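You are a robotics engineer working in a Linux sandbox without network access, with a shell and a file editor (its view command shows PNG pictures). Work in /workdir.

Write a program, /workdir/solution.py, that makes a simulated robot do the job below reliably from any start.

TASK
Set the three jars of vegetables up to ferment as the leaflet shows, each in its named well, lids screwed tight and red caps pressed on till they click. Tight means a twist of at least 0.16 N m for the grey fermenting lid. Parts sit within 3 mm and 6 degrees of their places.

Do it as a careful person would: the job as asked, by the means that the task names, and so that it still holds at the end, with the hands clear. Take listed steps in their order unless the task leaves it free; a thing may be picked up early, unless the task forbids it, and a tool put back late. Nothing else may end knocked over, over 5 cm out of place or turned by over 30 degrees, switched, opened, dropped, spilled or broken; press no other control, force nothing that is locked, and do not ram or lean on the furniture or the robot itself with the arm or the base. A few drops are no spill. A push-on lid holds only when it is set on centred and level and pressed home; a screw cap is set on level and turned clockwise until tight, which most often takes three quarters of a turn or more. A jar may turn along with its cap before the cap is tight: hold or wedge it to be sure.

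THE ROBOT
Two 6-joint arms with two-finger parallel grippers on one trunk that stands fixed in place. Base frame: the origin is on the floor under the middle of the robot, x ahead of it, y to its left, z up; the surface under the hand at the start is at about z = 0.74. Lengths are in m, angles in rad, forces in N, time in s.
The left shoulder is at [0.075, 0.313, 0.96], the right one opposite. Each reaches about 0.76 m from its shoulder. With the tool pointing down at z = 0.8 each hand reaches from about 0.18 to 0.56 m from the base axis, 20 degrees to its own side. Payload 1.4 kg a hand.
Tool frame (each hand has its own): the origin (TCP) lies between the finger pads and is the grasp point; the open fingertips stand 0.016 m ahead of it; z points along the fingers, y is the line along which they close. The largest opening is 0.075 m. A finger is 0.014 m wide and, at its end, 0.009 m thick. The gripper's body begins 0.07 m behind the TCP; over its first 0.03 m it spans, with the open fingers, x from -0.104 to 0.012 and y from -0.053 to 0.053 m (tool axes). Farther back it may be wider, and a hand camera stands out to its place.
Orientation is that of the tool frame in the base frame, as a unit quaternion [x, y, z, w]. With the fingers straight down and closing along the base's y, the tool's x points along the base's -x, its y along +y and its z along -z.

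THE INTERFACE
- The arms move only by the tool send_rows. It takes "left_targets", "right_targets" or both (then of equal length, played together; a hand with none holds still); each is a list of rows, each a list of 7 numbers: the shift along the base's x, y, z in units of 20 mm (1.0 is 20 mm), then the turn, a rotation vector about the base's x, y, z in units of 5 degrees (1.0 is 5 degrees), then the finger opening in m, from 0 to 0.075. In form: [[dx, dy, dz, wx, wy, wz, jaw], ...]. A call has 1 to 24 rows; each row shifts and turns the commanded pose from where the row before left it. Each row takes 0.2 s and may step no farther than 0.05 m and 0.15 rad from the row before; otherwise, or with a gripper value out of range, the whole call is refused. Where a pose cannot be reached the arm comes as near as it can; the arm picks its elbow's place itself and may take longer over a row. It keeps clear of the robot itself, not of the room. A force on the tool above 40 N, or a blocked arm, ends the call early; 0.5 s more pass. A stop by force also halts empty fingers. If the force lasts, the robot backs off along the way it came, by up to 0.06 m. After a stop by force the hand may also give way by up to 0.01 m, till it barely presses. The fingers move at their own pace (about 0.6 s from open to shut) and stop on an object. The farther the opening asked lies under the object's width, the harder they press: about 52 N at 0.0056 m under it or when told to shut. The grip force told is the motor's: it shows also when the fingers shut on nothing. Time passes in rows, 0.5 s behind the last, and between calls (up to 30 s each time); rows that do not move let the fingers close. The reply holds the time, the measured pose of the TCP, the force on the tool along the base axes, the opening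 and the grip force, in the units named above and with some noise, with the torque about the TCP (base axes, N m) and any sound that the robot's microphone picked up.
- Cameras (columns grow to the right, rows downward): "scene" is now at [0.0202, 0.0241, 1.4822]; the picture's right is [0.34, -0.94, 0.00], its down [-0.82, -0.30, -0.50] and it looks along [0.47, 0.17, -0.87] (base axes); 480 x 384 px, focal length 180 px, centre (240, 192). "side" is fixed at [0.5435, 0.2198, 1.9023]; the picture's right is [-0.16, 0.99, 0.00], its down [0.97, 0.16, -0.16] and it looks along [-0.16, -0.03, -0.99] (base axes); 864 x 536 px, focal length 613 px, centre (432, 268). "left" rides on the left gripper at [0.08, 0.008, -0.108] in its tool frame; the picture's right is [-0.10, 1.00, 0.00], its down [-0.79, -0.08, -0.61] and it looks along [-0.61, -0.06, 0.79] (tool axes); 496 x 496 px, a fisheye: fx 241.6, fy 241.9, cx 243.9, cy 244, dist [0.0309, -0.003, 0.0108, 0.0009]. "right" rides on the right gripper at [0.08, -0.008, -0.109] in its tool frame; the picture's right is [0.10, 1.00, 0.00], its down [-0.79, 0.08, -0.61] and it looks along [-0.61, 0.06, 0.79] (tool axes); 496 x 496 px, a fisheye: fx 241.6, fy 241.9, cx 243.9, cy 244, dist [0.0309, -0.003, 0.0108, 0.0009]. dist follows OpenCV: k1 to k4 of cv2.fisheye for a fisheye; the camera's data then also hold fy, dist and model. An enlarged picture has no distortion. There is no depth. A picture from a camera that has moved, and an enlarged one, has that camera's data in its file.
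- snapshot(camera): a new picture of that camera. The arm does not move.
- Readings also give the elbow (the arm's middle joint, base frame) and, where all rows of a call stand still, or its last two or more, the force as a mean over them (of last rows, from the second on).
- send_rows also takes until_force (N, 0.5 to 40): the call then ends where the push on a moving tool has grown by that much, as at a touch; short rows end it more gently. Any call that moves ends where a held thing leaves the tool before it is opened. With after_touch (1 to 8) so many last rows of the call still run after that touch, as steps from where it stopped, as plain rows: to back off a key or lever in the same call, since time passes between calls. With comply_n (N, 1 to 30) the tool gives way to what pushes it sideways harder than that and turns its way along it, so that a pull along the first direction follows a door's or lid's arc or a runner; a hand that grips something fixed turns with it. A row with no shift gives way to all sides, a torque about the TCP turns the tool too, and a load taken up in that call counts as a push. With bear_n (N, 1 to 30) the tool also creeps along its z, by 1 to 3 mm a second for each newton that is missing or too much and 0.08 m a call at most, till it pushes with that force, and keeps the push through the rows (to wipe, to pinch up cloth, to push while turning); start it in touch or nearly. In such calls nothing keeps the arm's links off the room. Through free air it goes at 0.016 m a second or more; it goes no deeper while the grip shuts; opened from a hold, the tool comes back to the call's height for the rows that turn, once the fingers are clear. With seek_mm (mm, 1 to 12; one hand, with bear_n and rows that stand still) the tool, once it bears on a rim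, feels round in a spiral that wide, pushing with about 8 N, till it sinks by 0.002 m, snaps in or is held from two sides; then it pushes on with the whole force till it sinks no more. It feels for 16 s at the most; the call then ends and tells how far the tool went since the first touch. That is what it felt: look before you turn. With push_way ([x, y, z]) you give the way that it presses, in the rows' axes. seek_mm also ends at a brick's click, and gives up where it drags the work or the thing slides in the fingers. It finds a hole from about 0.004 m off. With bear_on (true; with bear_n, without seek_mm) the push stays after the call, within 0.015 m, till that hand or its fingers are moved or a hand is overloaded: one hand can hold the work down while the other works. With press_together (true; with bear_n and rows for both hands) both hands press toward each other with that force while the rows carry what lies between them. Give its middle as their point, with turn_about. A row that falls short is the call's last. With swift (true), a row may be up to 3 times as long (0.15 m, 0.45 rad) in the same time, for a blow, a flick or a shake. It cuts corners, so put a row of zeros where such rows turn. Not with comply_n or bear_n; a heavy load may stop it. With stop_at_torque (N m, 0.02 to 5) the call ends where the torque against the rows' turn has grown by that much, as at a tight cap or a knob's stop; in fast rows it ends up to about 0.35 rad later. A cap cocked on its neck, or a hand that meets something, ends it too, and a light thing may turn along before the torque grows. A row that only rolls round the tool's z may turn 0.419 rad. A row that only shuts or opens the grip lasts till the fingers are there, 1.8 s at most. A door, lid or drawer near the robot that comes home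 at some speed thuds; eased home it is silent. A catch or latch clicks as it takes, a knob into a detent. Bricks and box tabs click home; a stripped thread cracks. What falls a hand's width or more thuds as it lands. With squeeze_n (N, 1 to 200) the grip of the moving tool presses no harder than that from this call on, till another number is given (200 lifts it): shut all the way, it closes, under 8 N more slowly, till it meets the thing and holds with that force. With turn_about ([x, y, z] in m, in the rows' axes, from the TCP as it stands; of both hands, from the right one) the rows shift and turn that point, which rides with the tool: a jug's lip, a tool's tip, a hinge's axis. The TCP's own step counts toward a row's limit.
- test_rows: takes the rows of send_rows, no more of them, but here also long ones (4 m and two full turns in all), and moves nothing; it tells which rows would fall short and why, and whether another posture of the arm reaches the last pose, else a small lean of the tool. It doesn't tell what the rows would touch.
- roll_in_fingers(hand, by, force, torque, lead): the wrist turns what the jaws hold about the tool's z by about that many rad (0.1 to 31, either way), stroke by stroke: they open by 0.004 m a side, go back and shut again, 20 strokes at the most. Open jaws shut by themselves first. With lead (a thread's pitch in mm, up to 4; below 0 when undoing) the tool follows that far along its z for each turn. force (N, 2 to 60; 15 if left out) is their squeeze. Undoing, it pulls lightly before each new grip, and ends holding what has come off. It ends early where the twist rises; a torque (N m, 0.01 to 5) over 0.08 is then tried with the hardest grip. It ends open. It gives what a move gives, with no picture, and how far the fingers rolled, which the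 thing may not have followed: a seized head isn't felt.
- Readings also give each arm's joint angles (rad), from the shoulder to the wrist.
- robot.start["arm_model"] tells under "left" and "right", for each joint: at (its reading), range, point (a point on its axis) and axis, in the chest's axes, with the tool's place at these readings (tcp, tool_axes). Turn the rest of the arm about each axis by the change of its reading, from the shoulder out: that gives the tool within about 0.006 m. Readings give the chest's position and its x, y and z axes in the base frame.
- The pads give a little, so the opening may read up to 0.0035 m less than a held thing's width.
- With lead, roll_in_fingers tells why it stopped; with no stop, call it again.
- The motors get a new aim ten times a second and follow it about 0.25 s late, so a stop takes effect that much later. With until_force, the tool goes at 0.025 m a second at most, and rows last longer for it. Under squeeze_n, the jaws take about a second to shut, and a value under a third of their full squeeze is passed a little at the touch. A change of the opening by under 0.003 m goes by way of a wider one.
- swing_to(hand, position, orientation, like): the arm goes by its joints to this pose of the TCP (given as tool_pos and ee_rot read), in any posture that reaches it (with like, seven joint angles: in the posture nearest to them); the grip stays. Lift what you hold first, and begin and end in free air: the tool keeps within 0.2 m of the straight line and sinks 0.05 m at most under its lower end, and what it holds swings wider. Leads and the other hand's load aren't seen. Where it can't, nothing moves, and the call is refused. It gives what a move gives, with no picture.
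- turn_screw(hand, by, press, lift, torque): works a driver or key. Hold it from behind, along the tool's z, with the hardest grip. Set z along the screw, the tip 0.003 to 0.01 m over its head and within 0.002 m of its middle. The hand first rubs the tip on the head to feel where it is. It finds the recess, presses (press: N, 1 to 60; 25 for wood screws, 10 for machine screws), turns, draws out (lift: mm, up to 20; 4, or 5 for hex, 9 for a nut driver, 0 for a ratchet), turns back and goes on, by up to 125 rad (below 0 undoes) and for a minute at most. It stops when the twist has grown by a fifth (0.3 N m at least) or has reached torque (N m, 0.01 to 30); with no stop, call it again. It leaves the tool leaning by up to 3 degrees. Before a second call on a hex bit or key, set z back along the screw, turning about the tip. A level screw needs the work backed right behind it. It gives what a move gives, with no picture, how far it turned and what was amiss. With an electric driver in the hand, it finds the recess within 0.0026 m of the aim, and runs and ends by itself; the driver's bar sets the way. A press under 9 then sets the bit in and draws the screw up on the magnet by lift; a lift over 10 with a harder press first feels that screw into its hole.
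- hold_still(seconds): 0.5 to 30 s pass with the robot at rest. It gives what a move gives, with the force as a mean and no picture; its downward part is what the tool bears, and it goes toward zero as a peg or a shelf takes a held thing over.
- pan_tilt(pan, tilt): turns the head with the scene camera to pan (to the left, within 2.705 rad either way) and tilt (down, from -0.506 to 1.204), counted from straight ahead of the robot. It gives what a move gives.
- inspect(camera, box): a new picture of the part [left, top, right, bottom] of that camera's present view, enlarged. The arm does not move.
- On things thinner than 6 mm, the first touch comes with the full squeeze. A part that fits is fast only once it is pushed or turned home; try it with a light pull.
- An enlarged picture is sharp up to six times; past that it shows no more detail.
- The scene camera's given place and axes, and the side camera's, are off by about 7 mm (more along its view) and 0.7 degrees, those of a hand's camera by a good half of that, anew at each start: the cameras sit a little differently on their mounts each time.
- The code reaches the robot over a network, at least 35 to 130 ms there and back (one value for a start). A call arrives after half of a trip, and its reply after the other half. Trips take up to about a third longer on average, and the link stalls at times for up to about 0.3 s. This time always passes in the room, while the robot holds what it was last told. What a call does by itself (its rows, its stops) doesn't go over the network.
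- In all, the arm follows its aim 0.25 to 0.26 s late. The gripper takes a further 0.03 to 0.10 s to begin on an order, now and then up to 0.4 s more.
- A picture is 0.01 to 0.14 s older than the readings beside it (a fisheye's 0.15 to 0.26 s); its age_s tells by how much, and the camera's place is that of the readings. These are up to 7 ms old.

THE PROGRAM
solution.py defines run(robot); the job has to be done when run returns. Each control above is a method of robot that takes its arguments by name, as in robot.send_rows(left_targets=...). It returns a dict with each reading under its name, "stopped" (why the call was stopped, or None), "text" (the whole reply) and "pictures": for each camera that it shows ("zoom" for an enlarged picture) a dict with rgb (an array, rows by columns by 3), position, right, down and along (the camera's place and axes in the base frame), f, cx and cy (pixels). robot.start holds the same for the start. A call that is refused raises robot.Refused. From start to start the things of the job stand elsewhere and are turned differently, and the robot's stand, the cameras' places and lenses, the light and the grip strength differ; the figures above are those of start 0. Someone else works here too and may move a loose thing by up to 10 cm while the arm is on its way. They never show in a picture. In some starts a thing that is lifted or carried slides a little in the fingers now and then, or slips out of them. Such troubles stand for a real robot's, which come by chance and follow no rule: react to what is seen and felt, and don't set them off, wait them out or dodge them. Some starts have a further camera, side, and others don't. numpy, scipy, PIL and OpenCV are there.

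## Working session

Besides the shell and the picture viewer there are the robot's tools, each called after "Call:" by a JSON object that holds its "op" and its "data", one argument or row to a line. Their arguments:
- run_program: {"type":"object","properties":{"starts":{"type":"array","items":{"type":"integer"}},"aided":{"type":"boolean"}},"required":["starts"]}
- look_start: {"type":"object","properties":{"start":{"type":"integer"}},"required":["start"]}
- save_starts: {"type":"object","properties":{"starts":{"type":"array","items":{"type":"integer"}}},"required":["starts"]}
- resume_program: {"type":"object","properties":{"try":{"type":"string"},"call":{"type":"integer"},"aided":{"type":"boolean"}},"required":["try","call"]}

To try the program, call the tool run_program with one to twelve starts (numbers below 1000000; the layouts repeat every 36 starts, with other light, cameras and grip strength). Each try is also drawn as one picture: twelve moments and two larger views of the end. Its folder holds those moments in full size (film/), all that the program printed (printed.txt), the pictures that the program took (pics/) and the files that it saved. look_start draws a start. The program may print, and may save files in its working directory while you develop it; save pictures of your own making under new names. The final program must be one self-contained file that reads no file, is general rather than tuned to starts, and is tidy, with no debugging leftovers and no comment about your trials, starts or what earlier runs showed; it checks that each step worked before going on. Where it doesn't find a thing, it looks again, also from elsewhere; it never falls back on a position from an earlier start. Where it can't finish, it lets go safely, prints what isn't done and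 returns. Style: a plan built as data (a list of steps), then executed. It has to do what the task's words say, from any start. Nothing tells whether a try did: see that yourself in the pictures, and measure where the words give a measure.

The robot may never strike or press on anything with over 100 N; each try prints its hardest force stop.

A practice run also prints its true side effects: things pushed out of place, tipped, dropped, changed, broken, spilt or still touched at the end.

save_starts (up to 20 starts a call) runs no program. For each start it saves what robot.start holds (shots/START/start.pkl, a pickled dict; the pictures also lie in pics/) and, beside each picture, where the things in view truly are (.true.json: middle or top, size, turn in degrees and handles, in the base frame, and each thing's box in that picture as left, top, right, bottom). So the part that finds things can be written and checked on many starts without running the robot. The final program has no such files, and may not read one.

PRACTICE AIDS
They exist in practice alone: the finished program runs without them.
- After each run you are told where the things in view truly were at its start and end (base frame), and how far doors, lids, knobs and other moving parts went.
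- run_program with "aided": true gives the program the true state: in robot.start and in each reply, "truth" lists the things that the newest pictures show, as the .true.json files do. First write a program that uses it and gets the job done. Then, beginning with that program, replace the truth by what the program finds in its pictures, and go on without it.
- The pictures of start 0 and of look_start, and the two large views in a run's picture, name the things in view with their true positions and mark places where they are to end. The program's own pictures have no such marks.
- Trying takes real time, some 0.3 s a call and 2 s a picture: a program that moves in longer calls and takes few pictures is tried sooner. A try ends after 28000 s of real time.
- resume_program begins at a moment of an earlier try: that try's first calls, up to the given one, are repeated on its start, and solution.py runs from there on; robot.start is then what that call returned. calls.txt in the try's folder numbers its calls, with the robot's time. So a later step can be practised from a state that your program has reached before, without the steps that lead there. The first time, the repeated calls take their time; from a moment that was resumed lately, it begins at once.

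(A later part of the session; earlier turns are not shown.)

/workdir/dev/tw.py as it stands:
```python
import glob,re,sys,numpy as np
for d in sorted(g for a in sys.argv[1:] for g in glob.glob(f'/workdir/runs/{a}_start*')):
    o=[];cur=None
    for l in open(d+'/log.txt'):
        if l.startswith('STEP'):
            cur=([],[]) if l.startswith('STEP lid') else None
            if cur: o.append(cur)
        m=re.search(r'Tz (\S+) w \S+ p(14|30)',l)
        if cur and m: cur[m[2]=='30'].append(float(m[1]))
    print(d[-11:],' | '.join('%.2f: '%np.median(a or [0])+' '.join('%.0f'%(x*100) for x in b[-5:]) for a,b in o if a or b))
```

Call:
{"op": "run_program", "data": {
  "starts": [26,27,28,29,30,31,32,33,34,35]
}}

```text
start 26: the program ran to its end; ended at 1073 s after 627 calls; force stops 0; side effects: none; picture: runs/034_start26/film.png
truly, at the start (base frame, m): fermenting jar stand middle [0.42, 0.065, 0.754], turned -90.0 degrees; kraut jar middle [0.576, 0.351, 0.792], turned -15.0 degrees; stoneware weight middle [0.326, 0.037, 0.755], turned 77.0 degrees; clear airlock middle [0.652, -0.237, 0.774], turned 29.0 degrees; yellow airlock float middle [0.331, -0.019, 0.755], turned -30.0 degrees; beet jar middle [0.506, 0.463, 0.792], turned -62.0 degrees; stoneware weight middle [0.326, 0.132, 0.755], turned -65.0 degrees; clear airlock middle [0.395, -0.328, 0.774], turned 171.0 degrees; yellow airlock float middle [0.502, -0.426, 0.755], turned 136.0 degrees; carrot jar middle [0.351, 0.36, 0.792], turned -94.0 degrees; stoneware weight middle [0.369, 0.492, 0.755], turned 87.0 degrees; clear airlock middle [0.51, -0.331, 0.774], turned 31.0 degrees; yellow airlock float middle [0.365, -0.152, 0.755], turned 12.0 degrees; grey fermenting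 lid middle [0.432, 0.36, 0.754], turned 87.0 degrees; red airlock cap middle [0.359, -0.259, 0.746], turned -73.0 degrees; grey fermenting lid middle [0.536, 0.09, 0.754], turned -102.0 degrees
truly, at the end (base frame, m): fermenting jar stand middle [0.42, 0.065, 0.754], turned -90.0 degrees; kraut jar middle [0.421, 0.166, 0.802], turned -67.0 degrees; stoneware weight middle [0.421, 0.066, 0.837], turned 107.0 degrees; clear airlock middle [0.418, -0.033, 0.889], turned 60.0 degrees; yellow airlock float middle [0.419, -0.035, 0.895], turned 22.0 degrees; beet jar middle [0.422, 0.064, 0.802], turned -143.0 degrees; stoneware weight middle [0.418, -0.032, 0.837], turned -179.0 degrees; clear airlock middle [0.421, 0.166, 0.889], turned -110.0 degrees; yellow airlock float middle [0.42, 0.065, 0.895], turned -163.0 degrees; carrot jar middle [0.419, -0.033, 0.802], turned 165.0 degrees; clear airlock middle [0.422, 0.064, 0.889], turned 82.0 degrees; yellow airlock float middle [0.42, 0.165, 0.895], turned 52.0 degrees; grey fermenting lid middle [0.421, 0.166, 0.856], turned 32.0 degrees; red airlock cap middle [0.422, 0.064, 0.92], turned -36.0 degrees; grey fermenting lid middle [0.419, -0.033, 0.856], turned -123.0 degrees; red airlock cap middle [0.418, -0.033, 0.92], turned -112.0 degrees
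undone 0

start 27: the program ran to its end; ended at 935 s after 535 calls; force stops 0; side effects: none; picture: runs/034_start27/film.png
truly, at the start (base frame, m): fermenting jar stand middle [0.37, 0.115, 0.754], turned -90.0 degrees; kraut jar middle [0.321, 0.517, 0.792], turned 124.0 degrees; stoneware weight middle [0.468, 0.209, 0.755], turned -162.0 degrees; clear airlock middle [0.386, -0.191, 0.774], turned -79.0 degrees; yellow airlock float middle [0.269, 0.052, 0.755], turned -67.0 degrees; beet jar middle [0.39, 0.379, 0.792], turned 114.0 degrees; stoneware weight middle [0.435, 0.461, 0.755], turned -93.0 degrees; clear airlock middle [0.318, -0.15, 0.774], turned 178.0 degrees; yellow airlock float middle [0.678, -0.172, 0.755], turned -84.0 degrees; carrot jar middle [0.445, 0.577, 0.792], turned -167.0 degrees; stoneware weight middle [0.299, 0.328, 0.755], turned 104.0 degrees; clear airlock middle [0.353, -0.258, 0.774], turned -97.0 degrees; yellow airlock float middle [0.6, -0.155, 0.755], turned -42.0 degrees; grey fermenting lid middle [0.516, 0.342, 0.754], turned -9.0 degrees; red airlock cap middle [0.424, -0.338, 0.746], turned -126.0 degrees; grey fermenting lid middle [0.5, 0.125, 0.754], turned -108.0 degrees
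truly, at the end (base frame, m): fermenting jar stand middle [0.37, 0.115, 0.754], turned -90.0 degrees; kraut jar middle [0.37, 0.216, 0.802], turned 44.0 degrees; stoneware weight middle [0.369, 0.018, 0.837], turned 157.0 degrees; clear airlock middle [0.37, 0.115, 0.889], turned -43.0 degrees; yellow airlock float middle [0.37, 0.216, 0.895], turned 0.0 degrees; beet jar middle [0.371, 0.116, 0.802], turned 44.0 degrees; stoneware weight middle [0.369, 0.217, 0.837], turned -161.0 degrees; clear airlock middle [0.37, 0.216, 0.889], turned -138.0 degrees; yellow airlock float middle [0.371, 0.016, 0.895], turned -43.0 degrees; carrot jar middle [0.371, 0.016, 0.802], turned 89.0 degrees; stoneware weight middle [0.369, 0.116, 0.837], turned 33.0 degrees; clear airlock middle [0.371, 0.016, 0.889], turned -59.0 degrees; yellow airlock float middle [0.369, 0.114, 0.895], turned -33.0 degrees; grey fermenting lid middle [0.37, 0.216, 0.856], turned -54.0 degrees; red airlock cap middle [0.371, 0.016, 0.92], turned -73.0 degrees; grey fermenting lid middle [0.371, 0.116, 0.856], turned -144.0 degrees
undone 0

start 28: the program ran to its end; ended at 1098 s after 645 calls; force stops 0; side effects: none; picture: runs/034_start28/film.png
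truly, at the start (base frame, m): fermenting jar stand middle [0.42, 0.215, 0.754], turned -90.0 degrees; kraut jar middle [0.46, 0.681, 0.792], turned -136.0 degrees; stoneware weight middle [0.469, 0.466, 0.755], turned -91.0 degrees; clear airlock middle [0.673, -0.174, 0.774], turned 0.0 degrees; yellow airlock float middle [0.364, -0.309, 0.755], turned -171.0 degrees; beet jar middle [0.554, 0.458, 0.792], turned 157.0 degrees; stoneware weight middle [0.33, 0.226, 0.755], turned 109.0 degrees; clear airlock middle [0.412, -0.216, 0.774], turned -91.0 degrees; yellow airlock float middle [0.398, -0.091, 0.755], turned -12.0 degrees; carrot jar middle [0.658, 0.514, 0.792], turned -109.0 degrees; stoneware weight middle [0.334, 0.299, 0.755], turned 100.0 degrees; clear airlock middle [0.512, 0.029, 0.774], turned 137.0 degrees; yellow airlock float middle [0.521, 0.099, 0.755], turned 142.0 degrees; grey fermenting lid middle [0.353, 0.543, 0.754], turned 178.0 degrees; red airlock cap middle [0.427, -0.153, 0.746], turned -10.0 degrees; grey fermenting lid middle [0.546, 0.193, 0.754], turned 32.0 degrees
truly, at the end (base frame, m): fermenting jar stand middle [0.42, 0.215, 0.754], turned -90.0 degrees; kraut jar middle [0.42, 0.316, 0.802], turned 160.0 degrees; stoneware weight middle [0.419, 0.317, 0.837], turned -131.0 degrees; clear airlock middle [0.421, 0.116, 0.889], turned 53.0 degrees; yellow airlock float middle [0.423, 0.116, 0.895], turned -119.0 degrees; beet jar middle [0.419, 0.216, 0.802], turned 101.0 degrees; stoneware weight middle [0.419, 0.217, 0.837], turned -167.0 degrees; clear airlock middle [0.419, 0.216, 0.889], turned -27.0 degrees; yellow airlock float middle [0.42, 0.316, 0.895], turned 33.0 degrees; carrot jar middle [0.421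, 0.117, 0.802], turned 177.0 degrees; stoneware weight middle [0.42, 0.117, 0.837], turned 155.0 degrees; clear airlock middle [0.42, 0.316, 0.889], turned 164.0 degrees; yellow airlock float middle [0.419, 0.216, 0.895], turned 114.0 degrees; grey fermenting lid middle [0.42, 0.316, 0.856], turned 119.0 degrees; red airlock cap middle [0.42, 0.316, 0.92], turned 37.0 degrees; grey fermenting lid middle [0.421, 0.117, 0.856], turned 23.0 degrees
undone 0

start 29: the program ran to its end; ended at 1012 s after 619 calls; force stops 0; side effects: none; picture: runs/034_start29/film.png
truly, at the start (base frame, m): fermenting jar stand middle [0.292, 0.189, 0.754], turned -72.0 degrees; kraut jar middle [0.52, 0.601, 0.792], turned -128.0 degrees; stoneware weight middle [0.47, 0.338, 0.755], turned -99.0 degrees; clear airlock middle [0.519, -0.294, 0.774], turned 163.0 degrees; yellow airlock float middle [0.258, -0.024, 0.755], turned -169.0 degrees; beet jar middle [0.359, 0.455, 0.792], turned -101.0 degrees; stoneware weight middle [0.304, 0.533, 0.755], turned 156.0 degrees; clear airlock middle [0.597, -0.09, 0.774], turned -158.0 degrees; yellow airlock float middle [0.456, -0.026, 0.755], turned -125.0 degrees; carrot jar middle [0.613, 0.456, 0.792], turned 34.0 degrees; stoneware weight middle [0.268, 0.611, 0.755], turned -81.0 degrees; clear airlock middle [0.245, -0.247, 0.774], turned -173.0 degrees; yellow airlock float middle [0.374, -0.164, 0.755], turned 86.0 degrees; grey fermenting lid middle [0.455, 0.265, 0.754], turned -90.0 degrees; red airlock cap middle [0.283, -0.08, 0.746], turned 106.0 degrees; grey fermenting lid middle [0.474, 0.163, 0.754], turned -24.0 degrees
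truly, at the end (base frame, m): fermenting jar stand middle [0.292, 0.189, 0.754], turned -72.0 degrees; kraut jar middle [0.26, 0.283, 0.802], turned 143.0 degrees; stoneware weight middle [0.291, 0.19, 0.837], turned -156.0 degrees; clear airlock middle [0.291, 0.19, 0.889], turned -134.0 degrees; yellow airlock float middle [0.262, 0.282, 0.895], turned -115.0 degrees; beet jar middle [0.292, 0.189, 0.802], turned 180.0 degrees; stoneware weight middle [0.32, 0.095, 0.837], turned 50.0 degrees; clear airlock middle [0.32, 0.095, 0.889], turned -153.0 degrees; yellow airlock float middle [0.291, 0.19, 0.895], turned -111.0 degrees; carrot jar middle [0.32, 0.095, 0.802], turned -43.0 degrees; stoneware weight middle [0.261, 0.283, 0.837], turned -163.0 degrees; clear airlock middle [0.261, 0.283, 0.889], turned -121.0 degrees; yellow airlock float middle [0.32, 0.096, 0.895], turned 104.0 degrees; grey fermenting lid middle [0.292, 0.189, 0.856], turned -136.0 degrees; red airlock cap middle [0.261, 0.283, 0.92], turned 161.0 degrees; grey fermenting lid middle [0.26, 0.283, 0.856], turned -31.0 degrees
undone 0

start 30: the program ran to its end; ended at 1002 s after 576 calls; force stops 0; side effects: none; picture: runs/034_start30/film.png
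truly, at the start (base frame, m): fermenting jar stand middle [0.355, 0.167, 0.754], turned -88.0 degrees; kraut jar middle [0.323, 0.391, 0.792], turned -71.0 degrees; stoneware weight middle [0.63, 0.47, 0.755], turned -114.0 degrees; clear airlock middle [0.384, -0.105, 0.774], turned 92.0 degrees; yellow airlock float middle [0.398, -0.205, 0.755], turned -40.0 degrees; beet jar middle [0.426, 0.399, 0.792], turned -106.0 degrees; stoneware weight middle [0.326, 0.568, 0.755], turned 129.0 degrees; clear airlock middle [0.521, 0.174, 0.774], turned -15.0 degrees; yellow airlock float middle [0.597, -0.195, 0.755], turned 155.0 degrees; carrot jar middle [0.521, 0.466, 0.792], turned -94.0 degrees; stoneware weight middle [0.51, 0.563, 0.755], turned -107.0 degrees; clear airlock middle [0.509, -0.293, 0.774], turned 83.0 degrees; yellow airlock float middle [0.562, 0.01, 0.755], turned 42.0 degrees; grey fermenting lid middle [0.516, 0.364, 0.754], turned 86.0 degrees; red airlock cap middle [0.443, -0.325, 0.746], turned 21.0 degrees; grey fermenting lid middle [0.512, 0.266, 0.754], turned 8.0 degrees
truly, at the end (base frame, m): fermenting jar stand middle [0.355, 0.167, 0.754], turned -89.0 degrees; kraut jar middle [0.351, 0.268, 0.802], turned -133.0 degrees; stoneware weight middle [0.357, 0.068, 0.837], turned 168.0 degrees; clear airlock middle [0.354, 0.167, 0.889], turned 119.0 degrees; yellow airlock float middle [0.353, 0.167, 0.895], turned -8.0 degrees; beet jar middle [0.354, 0.167, 0.802], turned -170.0 degrees; stoneware weight middle [0.35, 0.268, 0.837], turned 43.0 degrees; clear airlock middle [0.35, 0.268, 0.889], turned -5.0 degrees; yellow airlock float middle [0.357, 0.068, 0.895], turned -165.0 degrees; carrot jar middle [0.357, 0.067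, 0.802], turned -175.0 degrees; stoneware weight middle [0.354, 0.168, 0.837], turned 173.0 degrees; clear airlock middle [0.357, 0.067, 0.889], turned 132.0 degrees; yellow airlock float middle [0.35, 0.268, 0.895], turned 66.0 degrees; grey fermenting lid middle [0.351, 0.268, 0.856], turned 21.0 degrees; red airlock cap middle [0.357, 0.067, 0.92], turned 75.0 degrees; grey fermenting lid middle [0.357, 0.067, 0.856], turned -95.0 degrees
undone 0

start 31: the program ran to its end; ended at 972 s after 559 calls; force stops 0; side effects: none; picture: runs/034_start31/film.png
truly, at the start (base frame, m): fermenting jar stand middle [0.37, 0.115, 0.754], turned -90.0 degrees; kraut jar middle [0.534, 0.409, 0.792], turned -55.0 degrees; stoneware weight middle [0.336, 0.323, 0.755], turned 162.0 degrees; clear airlock middle [0.535, -0.024, 0.774], turned -61.0 degrees; yellow airlock float middle [0.279, -0.011, 0.755], turned 103.0 degrees; beet jar middle [0.436, 0.37, 0.792], turned 101.0 degrees; stoneware weight middle [0.34, 0.598, 0.755], turned 115.0 degrees; clear airlock middle [0.464, -0.178, 0.774], turned 126.0 degrees; yellow airlock float middle [0.351, -0.104, 0.755], turned 89.0 degrees; carrot jar middle [0.375, 0.46, 0.792], turned 107.0 degrees; stoneware weight middle [0.284, 0.199, 0.755], turned 64.0 degrees; clear airlock middle [0.338, -0.261, 0.774], turned 94.0 degrees; yellow airlock float middle [0.425, -0.089, 0.755], turned -135.0 degrees; grey fermenting lid middle [0.525, 0.127, 0.754], turned -38.0 degrees; red airlock cap middle [0.278, -0.2, 0.746], turned -12.0 degrees; grey fermenting lid middle [0.616, -0.186, 0.754], turned -21.0 degrees
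truly, at the end (base frame, m): fermenting jar stand middle [0.37, 0.115, 0.754], turned -90.0 degrees; kraut jar middle [0.369, 0.216, 0.802], turned -104.0 degrees; stoneware weight middle [0.368, 0.216, 0.837], turned 121.0 degrees; clear airlock middle [0.368, 0.216, 0.889], turned -32.0 degrees; yellow airlock float middle [0.369, 0.014, 0.895], turned 123.0 degrees; beet jar middle [0.369, 0.114, 0.802], turned 47.0 degrees; stoneware weight middle [0.368, 0.114, 0.837], turned 25.0 degrees; clear airlock middle [0.369, 0.114, 0.889], turned 162.0 degrees; yellow airlock float middle [0.369, 0.216, 0.895], turned 127.0 degrees; carrot jar middle [0.369, 0.014, 0.802], turned -7.0 degrees; stoneware weight middle [0.368, 0.014, 0.837], turned 106.0 degrees; clear airlock middle [0.368, 0.015, 0.889], turned 132.0 degrees; yellow airlock float middle [0.366, 0.114, 0.895], turned -137.0 degrees; grey fermenting lid middle [0.369, 0.216, 0.856], turned -54.0 degrees; red airlock cap middle [0.368, 0.216, 0.92], turned 39.0 degrees; grey fermenting lid middle [0.369, 0.014, 0.856], turned -62.0 degrees
undone 0

start 32: the program ran to its end; ended at 958 s after 567 calls; force stops 0; side effects: none; picture: runs/034_start32/film.png
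truly, at the start (base frame, m): fermenting jar stand middle [0.345, 0.017, 0.754], turned 80.0 degrees; kraut jar middle [0.435, 0.427, 0.792], turned 142.0 degrees; stoneware weight middle [0.322, 0.265, 0.755], turned 1.0 degrees; clear airlock middle [0.455, -0.149, 0.774], turned 27.0 degrees; yellow airlock float middle [0.652, -0.31, 0.755], turned 0.0 degrees; beet jar middle [0.461, 0.303, 0.792], turned -27.0 degrees; stoneware weight middle [0.435, 0.562, 0.755], turned 164.0 degrees; clear airlock middle [0.389, -0.238, 0.774], turned -120.0 degrees; yellow airlock float middle [0.284, -0.435, 0.755], turned 52.0 degrees; carrot jar middle [0.316, 0.552, 0.792], turned -36.0 degrees; stoneware weight middle [0.294, 0.372, 0.755], turned -22.0 degrees; clear airlock middle [0.699, -0.226, 0.774], turned 169.0 degrees; yellow airlock float middle [0.312, -0.192, 0.755], turned -11.0 degrees; grey fermenting lid middle [0.473, 0.203, 0.754], turned 85.0 degrees; red airlock cap middle [0.339, -0.374, 0.746], turned 62.0 degrees; grey fermenting lid middle [0.485, 0.064, 0.754], turned 168.0 degrees
truly, at the end (base frame, m): fermenting jar stand middle [0.345, 0.018, 0.754], turned 80.0 degrees; kraut jar middle [0.328, -0.082, 0.802], turned 21.0 degrees; stoneware weight middle [0.327, -0.083, 0.837], turned -93.0 degrees; clear airlock middle [0.327, -0.082, 0.889], turned 46.0 degrees; yellow airlock float middle [0.36, 0.116, 0.895], turned 55.0 degrees; beet jar middle [0.346, 0.018, 0.802], turned -98.0 degrees; stoneware weight middle [0.346, 0.018, 0.837], turned 59.0 degrees; clear airlock middle [0.346, 0.018, 0.889], turned -81.0 degrees; yellow airlock float middle [0.347, 0.018, 0.895], turned 139.0 degrees; carrot jar middle [0.36, 0.116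, 0.802], turned -139.0 degrees; stoneware weight middle [0.36, 0.115, 0.837], turned -111.0 degrees; clear airlock middle [0.36, 0.117, 0.889], turned -158.0 degrees; yellow airlock float middle [0.328, -0.082, 0.895], turned 6.0 degrees; grey fermenting lid middle [0.346, 0.018, 0.856], turned 28.0 degrees; red airlock cap middle [0.346, 0.018, 0.92], turned 119.0 degrees; grey fermenting lid middle [0.36, 0.116, 0.856], turned 170.0 degrees
undone 0

start 33: the program ran to its end; ended at 1035 s after 606 calls; force stops 0; side effects: none; picture: runs/034_start33/film.png
truly, at the start (base frame, m): fermenting jar stand middle [0.369, 0.099, 0.754], turned -91.0 degrees; kraut jar middle [0.441, 0.438, 0.792], turned 89.0 degrees; stoneware weight middle [0.418, 0.57, 0.755], turned 59.0 degrees; clear airlock middle [0.275, -0.003, 0.774], turned -165.0 degrees; yellow airlock float middle [0.374, -0.288, 0.755], turned -84.0 degrees; beet jar middle [0.319, 0.454, 0.792], turned -110.0 degrees; stoneware weight middle [0.473, 0.289, 0.755], turned 101.0 degrees; clear airlock middle [0.438, -0.231, 0.774], turned -39.0 degrees; yellow airlock float middle [0.623, -0.264, 0.755], turned 56.0 degrees; carrot jar middle [0.566, 0.364, 0.792], turned -78.0 degrees; stoneware weight middle [0.278, 0.288, 0.755], turned -157.0 degrees; clear airlock middle [0.703, -0.253, 0.774], turned -36.0 degrees; yellow airlock float middle [0.388, -0.11, 0.755], turned -95.0 degrees; grey fermenting lid middle [0.382, 0.319, 0.754], turned -55.0 degrees; red airlock cap middle [0.305, -0.106, 0.746], turned 157.0 degrees; grey fermenting lid middle [0.479, 0.111, 0.754], turned -109.0 degrees
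truly, at the end (base frame, m): fermenting jar stand middle [0.369, 0.099, 0.754], turned -91.0 degrees; kraut jar middle [0.369, 0.2, 0.802], turned 27.0 degrees; stoneware weight middle [0.367, 0.101, 0.837], turned -36.0 degrees; clear airlock middle [0.369, 0.201, 0.889], turned -53.0 degrees; yellow airlock float middle [0.367, -0.003, 0.895], turned -41.0 degrees; beet jar middle [0.368, 0.1, 0.802], turned 161.0 degrees; stoneware weight middle [0.369, 0.2, 0.837], turned 61.0 degrees; clear airlock middle [0.367, 0.1, 0.889], turned -3.0 degrees; yellow airlock float middle [0.368, 0.101, 0.895], turned 99.0 degrees; carrot jar middle [0.365, -0.003, 0.802], turned 178.0 degrees; stoneware weight middle [0.365, -0.002, 0.837], turned 154.0 degrees; clear airlock middle [0.365, -0.003, 0.889], turned -27.0 degrees; yellow airlock float middle [0.37, 0.201, 0.895], turned -69.0 degrees; grey fermenting lid middle [0.369, 0.2, 0.856], turned -100.0 degrees; red airlock cap middle [0.369, 0.201, 0.92], turned -163.0 degrees; grey fermenting lid middle [0.368, 0.1, 0.856], turned -98.0 degrees
undone 0

start 34: the program ran to its end; ended at 1124 s after 631 calls; force stops 0; side effects: none; picture: runs/034_start34/film.png
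truly, at the start (base frame, m): fermenting jar stand middle [0.42, 0.215, 0.754], turned -90.0 degrees; kraut jar middle [0.46, 0.651, 0.792], turned -89.0 degrees; stoneware weight middle [0.32, 0.237, 0.755], turned -50.0 degrees; clear airlock middle [0.491, -0.284, 0.774], turned -74.0 degrees; yellow airlock float middle [0.449, -0.237, 0.755], turned -91.0 degrees; beet jar middle [0.527, 0.326, 0.792], turned -12.0 degrees; stoneware weight middle [0.633, 0.647, 0.755], turned 12.0 degrees; clear airlock middle [0.643, -0.054, 0.774], turned -10.0 degrees; yellow airlock float middle [0.329, 0.097, 0.755], turned 156.0 degrees; carrot jar middle [0.587, 0.527, 0.792], turned -148.0 degrees; stoneware weight middle [0.366, 0.472, 0.755], turned -167.0 degrees; clear airlock middle [0.716, -0.139, 0.774], turned 15.0 degrees; yellow airlock float middle [0.442, -0.045, 0.755], turned 107.0 degrees; grey fermenting lid middle [0.453, 0.553, 0.754], turned -171.0 degrees; red airlock cap middle [0.398, -0.124, 0.746], turned 52.0 degrees; grey fermenting lid middle [0.541, 0.191, 0.754], turned -158.0 degrees
truly, at the end (base frame, m): fermenting jar stand middle [0.42, 0.215, 0.754], turned -90.0 degrees; kraut jar middle [0.418, 0.314, 0.802], turned -156.0 degrees; stoneware weight middle [0.421, 0.215, 0.837], turned -1.0 degrees; clear airlock middle [0.418, 0.314, 0.889], turned 0.0 degrees; yellow airlock float middle [0.419, 0.114, 0.895], turned -51.0 degrees; beet jar middle [0.421, 0.216, 0.802], turned -55.0 degrees; stoneware weight middle [0.419, 0.114, 0.837], turned -73.0 degrees; clear airlock middle [0.421, 0.216, 0.889], turned 41.0 degrees; yellow airlock float middle [0.423, 0.215, 0.895], turned -90.0 degrees; carrot jar middle [0.418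, 0.115, 0.802], turned 135.0 degrees; stoneware weight middle [0.417, 0.314, 0.837], turned 140.0 degrees; clear airlock middle [0.419, 0.115, 0.889], turned 67.0 degrees; yellow airlock float middle [0.419, 0.313, 0.895], turned 148.0 degrees; grey fermenting lid middle [0.421, 0.216, 0.856], turned 120.0 degrees; red airlock cap middle [0.418, 0.314, 0.92], turned 106.0 degrees; grey fermenting lid middle [0.418, 0.115, 0.856], turned -170.0 degrees
undone 0

start 35: the program ran to its end; ended at 1181 s after 682 calls; force stops 0; side effects: none; picture: runs/034_start35/film.png
truly, at the start (base frame, m): fermenting jar stand middle [0.472, 0.27, 0.754], turned 87.0 degrees; kraut jar middle [0.526, 0.593, 0.792], turned -114.0 degrees; stoneware weight middle [0.352, 0.357, 0.755], turned 97.0 degrees; clear airlock middle [0.704, -0.111, 0.774], turned -40.0 degrees; yellow airlock float middle [0.732, -0.034, 0.755], turned 150.0 degrees; beet jar middle [0.64, 0.582, 0.792], turned 3.0 degrees; stoneware weight middle [0.371, 0.681, 0.755], turned 12.0 degrees; clear airlock middle [0.35, -0.074, 0.774], turned 177.0 degrees; yellow airlock float middle [0.494, -0.196, 0.755], turned 175.0 degrees; carrot jar middle [0.345, 0.577, 0.792], turned 69.0 degrees; stoneware weight middle [0.433, 0.542, 0.755], turned -170.0 degrees; clear airlock middle [0.439, -0.126, 0.774], turned 32.0 degrees; yellow airlock float middle [0.56, 0.065, 0.755], turned 65.0 degrees; grey fermenting lid middle [0.586, 0.302, 0.754], turned -65.0 degrees; red airlock cap middle [0.364, 0.029, 0.746], turned 86.0 degrees; grey fermenting lid middle [0.587, 0.192, 0.754], turned -61.0 degrees
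truly, at the end (base frame, m): fermenting jar stand middle [0.472, 0.27, 0.754], turned 87.0 degrees; kraut jar middle [0.467, 0.171, 0.802], turned 170.0 degrees; stoneware weight middle [0.466, 0.173, 0.837], turned 43.0 degrees; clear airlock middle [0.476, 0.372, 0.889], turned 38.0 degrees; yellow airlock float middle [0.477, 0.372, 0.895], turned -179.0 degrees; beet jar middle [0.472, 0.271, 0.802], turned -73.0 degrees; stoneware weight middle [0.475, 0.373, 0.837], turned -94.0 degrees; clear airlock middle [0.467, 0.171, 0.889], turned -149.0 degrees; yellow airlock float middle [0.473, 0.271, 0.895], turned -109.0 degrees; carrot jar middle [0.476, 0.372, 0.802], turned -37.0 degrees; stoneware weight middle [0.471, 0.272, 0.837], turned 108.0 degrees; clear airlock middle [0.472, 0.271, 0.889], turned 76.0 degrees; yellow airlock float middle [0.467, 0.172, 0.895], turned 66.0 degrees; grey fermenting lid middle [0.472, 0.271, 0.856], turned -160.0 degrees; red airlock cap middle [0.467, 0.171, 0.92], turned 110.0 degrees; grey fermenting lid middle [0.476, 0.372, 0.856], turned -158.0 degrees
undone 0
```

```bash
cd /workdir/dev && ls; python sm.py 034 2>&1 | tail -40; python tw.py 034 2>&1 | tail -30; wc -l src/*.py
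```

```text
__pycache__
a1.py
a2.py
a3.py
b1.py
b2.py
ba.pkl
base.py
build.py
c1.py
c2.py
c3.py
c4.py
ck.py
code028.py
code029.py
code030.py
code031.py
code032.py
code033.py
code034.py
combs
e1.py
e2.py
e9.py
ed.py
f1.py
furn0.pkl
furn1.pkl
furn10.pkl
furn11.pkl
furn12.pkl
furn13.pkl
furn14.pkl
furn15.pkl
furn16.pkl
furn17.pkl
furn2.pkl
furn3.pkl
furn4.pkl
furn5.pkl
furn6.pkl
furn7.pkl
furn8.pkl
furn9.pkl
g1.py
g2.py
g3.py
g4.py
h1.py
harness.py
harness_old.py
j1.py
j2.py
j3.py
k1.py
k2.py
k3.py
k4.py
kin0.py
l1.py
l2.py
l3.py
l4.py
lf.py
lib.py
m.png
m2.png
montage.py
o1.txt
o2.txt
ov
p1.py
p2.py
p3.py
pnp0.pkl
pnp006.pkl
pnp4.pkl
probe1.py
q1.py
q2.py
q3.py
q4.py
r1.py
r2.py
r3.sh
rec.py
reg.pkl
rests
rp.py
s1.py
s9.py
sm.py
sm2.py
smoke.py
src
src_032
src_033
src_before_drag
src_before_handover
st1.py
t1.py
t2.py
t3.py
t4.py
t5.py
t6.py
t7.py
t8.py
t9.py
topple.py
topple2.py
truth.py
truths.pkl
truths.py
tw.py
u1.py
u2.py
u3.py
u4.py
u5.py
u6.py
u7.py
v1.py
vis0.py
x1.py
x2.py
x3.py
z1.py
   UNDONE [] calls 627 cpu 126 wall 1066
== 034_start27
   END kraut jar est[-0.4 1.3 1.8] | weight est[-1.4 -0.4 -2.3] | lid est[0.2 0.3 -2.0]
   UNDONE [] calls 535 cpu 118 wall 944
== 034_start28
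      LOSE jar [657.4 513.9 792.4]
   jar carrot  try 0 call 66 | Trouble('the jar is not where it was') at ['fit:2358', 'fetch:2347', 'pick:2102', 'reach_for:2091', 'check_loose:2018']
   UNDONE [] calls 645 cpu 140 wall 1075
== 034_start29
      TEXT 191 left hand out of reach, approached as far as the arm can: row 1 (row 1: the arm would meet the robot's body; short by 0.004 m and 0.017 rad)
   lid kraut  try 0 call 172 | Hindered('the left arm was stopped: out of reach') at ['fit:2374', 'drive_home:2306', 'screw_down:2274', 'drive:1322', 'send:1272']
      TEXT 243 left hand out of reach, approached as far as the arm can: row 3 (row 3: the arm would meet the robot's body; short by 0.0 m and 0.087 rad)
   lid kraut  try 1 call 204 | Hindered('the left arm was stopped: out of reach') at ['fit:2374', 'drive_home:2306', 'screw_down:2274', 'drive:1322', 'send:1272']
      TEXT 246 left hand out of reach, approached as far as the arm can: row 1 (row 1: the arm would meet the robot's body; short by 0.014 m and 0.07 rad)
   lid kraut (recover) try 2 call 243 | Hindered('the left arm was stopped: out of reach') at ['recover:2409', 'free_hand:2402', 'rise:1363', 'glide:1356', 'drive:1322', 'send:1272']
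   END carrot jar est[-1.3 1.6 0.4]
   UNDONE [] calls 619 cpu 120 wall 1029
== 034_start30
   UNDONE [] calls 576 cpu 119 wall 1004
== 034_start31
   END beet jar est[-1.3 -1.9 1.5]
   UNDONE [] calls 559 cpu 114 wall 978
== 034_start32
   UNDONE [] calls 567 cpu 112 wall 958
== 034_start33
   END kraut jar est[-1.6 1.7 0.9]
   END beet airlock est[-0.4 -2.0 -1.5]
   UNDONE [] calls 606 cpu 126 wall 1026
== 034_start34
   UNDONE [] calls 631 cpu 136 wall 1089
== 034_start35
      LOSE float [686.6 -64.8 754.9]
   make room  try 0 call 13 | Moved('the float does not rest as it seemed to') at ['make_room:2228', 'relocate:2124', 'drag:2109', 'reach_for:2091', 'check_loose:2012']
      LOSE weight [390.1 679.2 754.6]
   weight carrot  try 0 call 183 | Moved('the weight is not where it was') at ['fit:2358', 'fetch:2347', 'pick:2102', 'reach_for:2091', 'check_loose:2018']
   weight carrot  try 1 call 187 | Moved('the weight does not rest as it seemed to') at ['fit:2358', 'fetch:2349', 'relocate:2126', 'hand_over:2196', 'pick:2102', 'reach_for:2091', 'check_loose:2012']
   float carrot  try 0 call 527 | Moved('the float does not rest as it seemed to') at ['fit:2358', 'fetch:2349', 'relocate:2126', 'hand_over:2196', 'pick:2102', 'reach_for:2091', 'check_loose:2012']
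   END beet weight est[-0.3 -0.1 10.6]
   END carrot jar est[-1.2 2.1 0.6]
   UNDONE [] calls 682 cpu 162 wall 1166
034_start26 0.07: 8 32 37 | 0.07: 6 35 39 | 0.08: 28 39 48
034_start27 0.05: 9 33 40 | 0.06: 5 34 39 | 0.06: 8 34 42
034_start28 0.04: 7 33 38 | 0.08: 14 37 40 | 0.06: 11 34 47
034_start29 0.00:  | 0.05: 4 9 27 30 | 0.05: 31 | 0.05: 3 31 33 | 0.06: 6 34 44
034_start30 0.07: 3 21 43 45 | 0.05: 6 32 31 | 0.05: 8 36 45
034_start31 0.06: 8 31 34 | 0.07: 10 24 48 | 0.04: 6 27 38 41
034_start32 0.04: 3 29 45 45 | 0.07: 4 33 41 | 0.08: 7 31 45
034_start33 0.08: 7 31 41 | 0.08: 7 35 38 | 0.08: 8 28 45 43
034_start34 0.06: 7 35 54 | 0.06: 7 33 41 | 0.07: 4 34 35
034_start35 0.07: 6 32 38 | 0.06: 8 27 43 40 | 0.05: 9 28 27 41 35
   164 src/00_geometry.py
   207 src/10_shapes.py
   154 src/20_view.py
   173 src/30_belief.py
   537 src/40_sight.py
   166 src/50_arm.py
   448 src/60_planner.py
   619 src/70_job.py
  2468 total
```

```bash
cd /workdir && ls; ls tries 2>/dev/null | tail -30
```

```text
dev
pics
runs
shots
solution.py
start0
```

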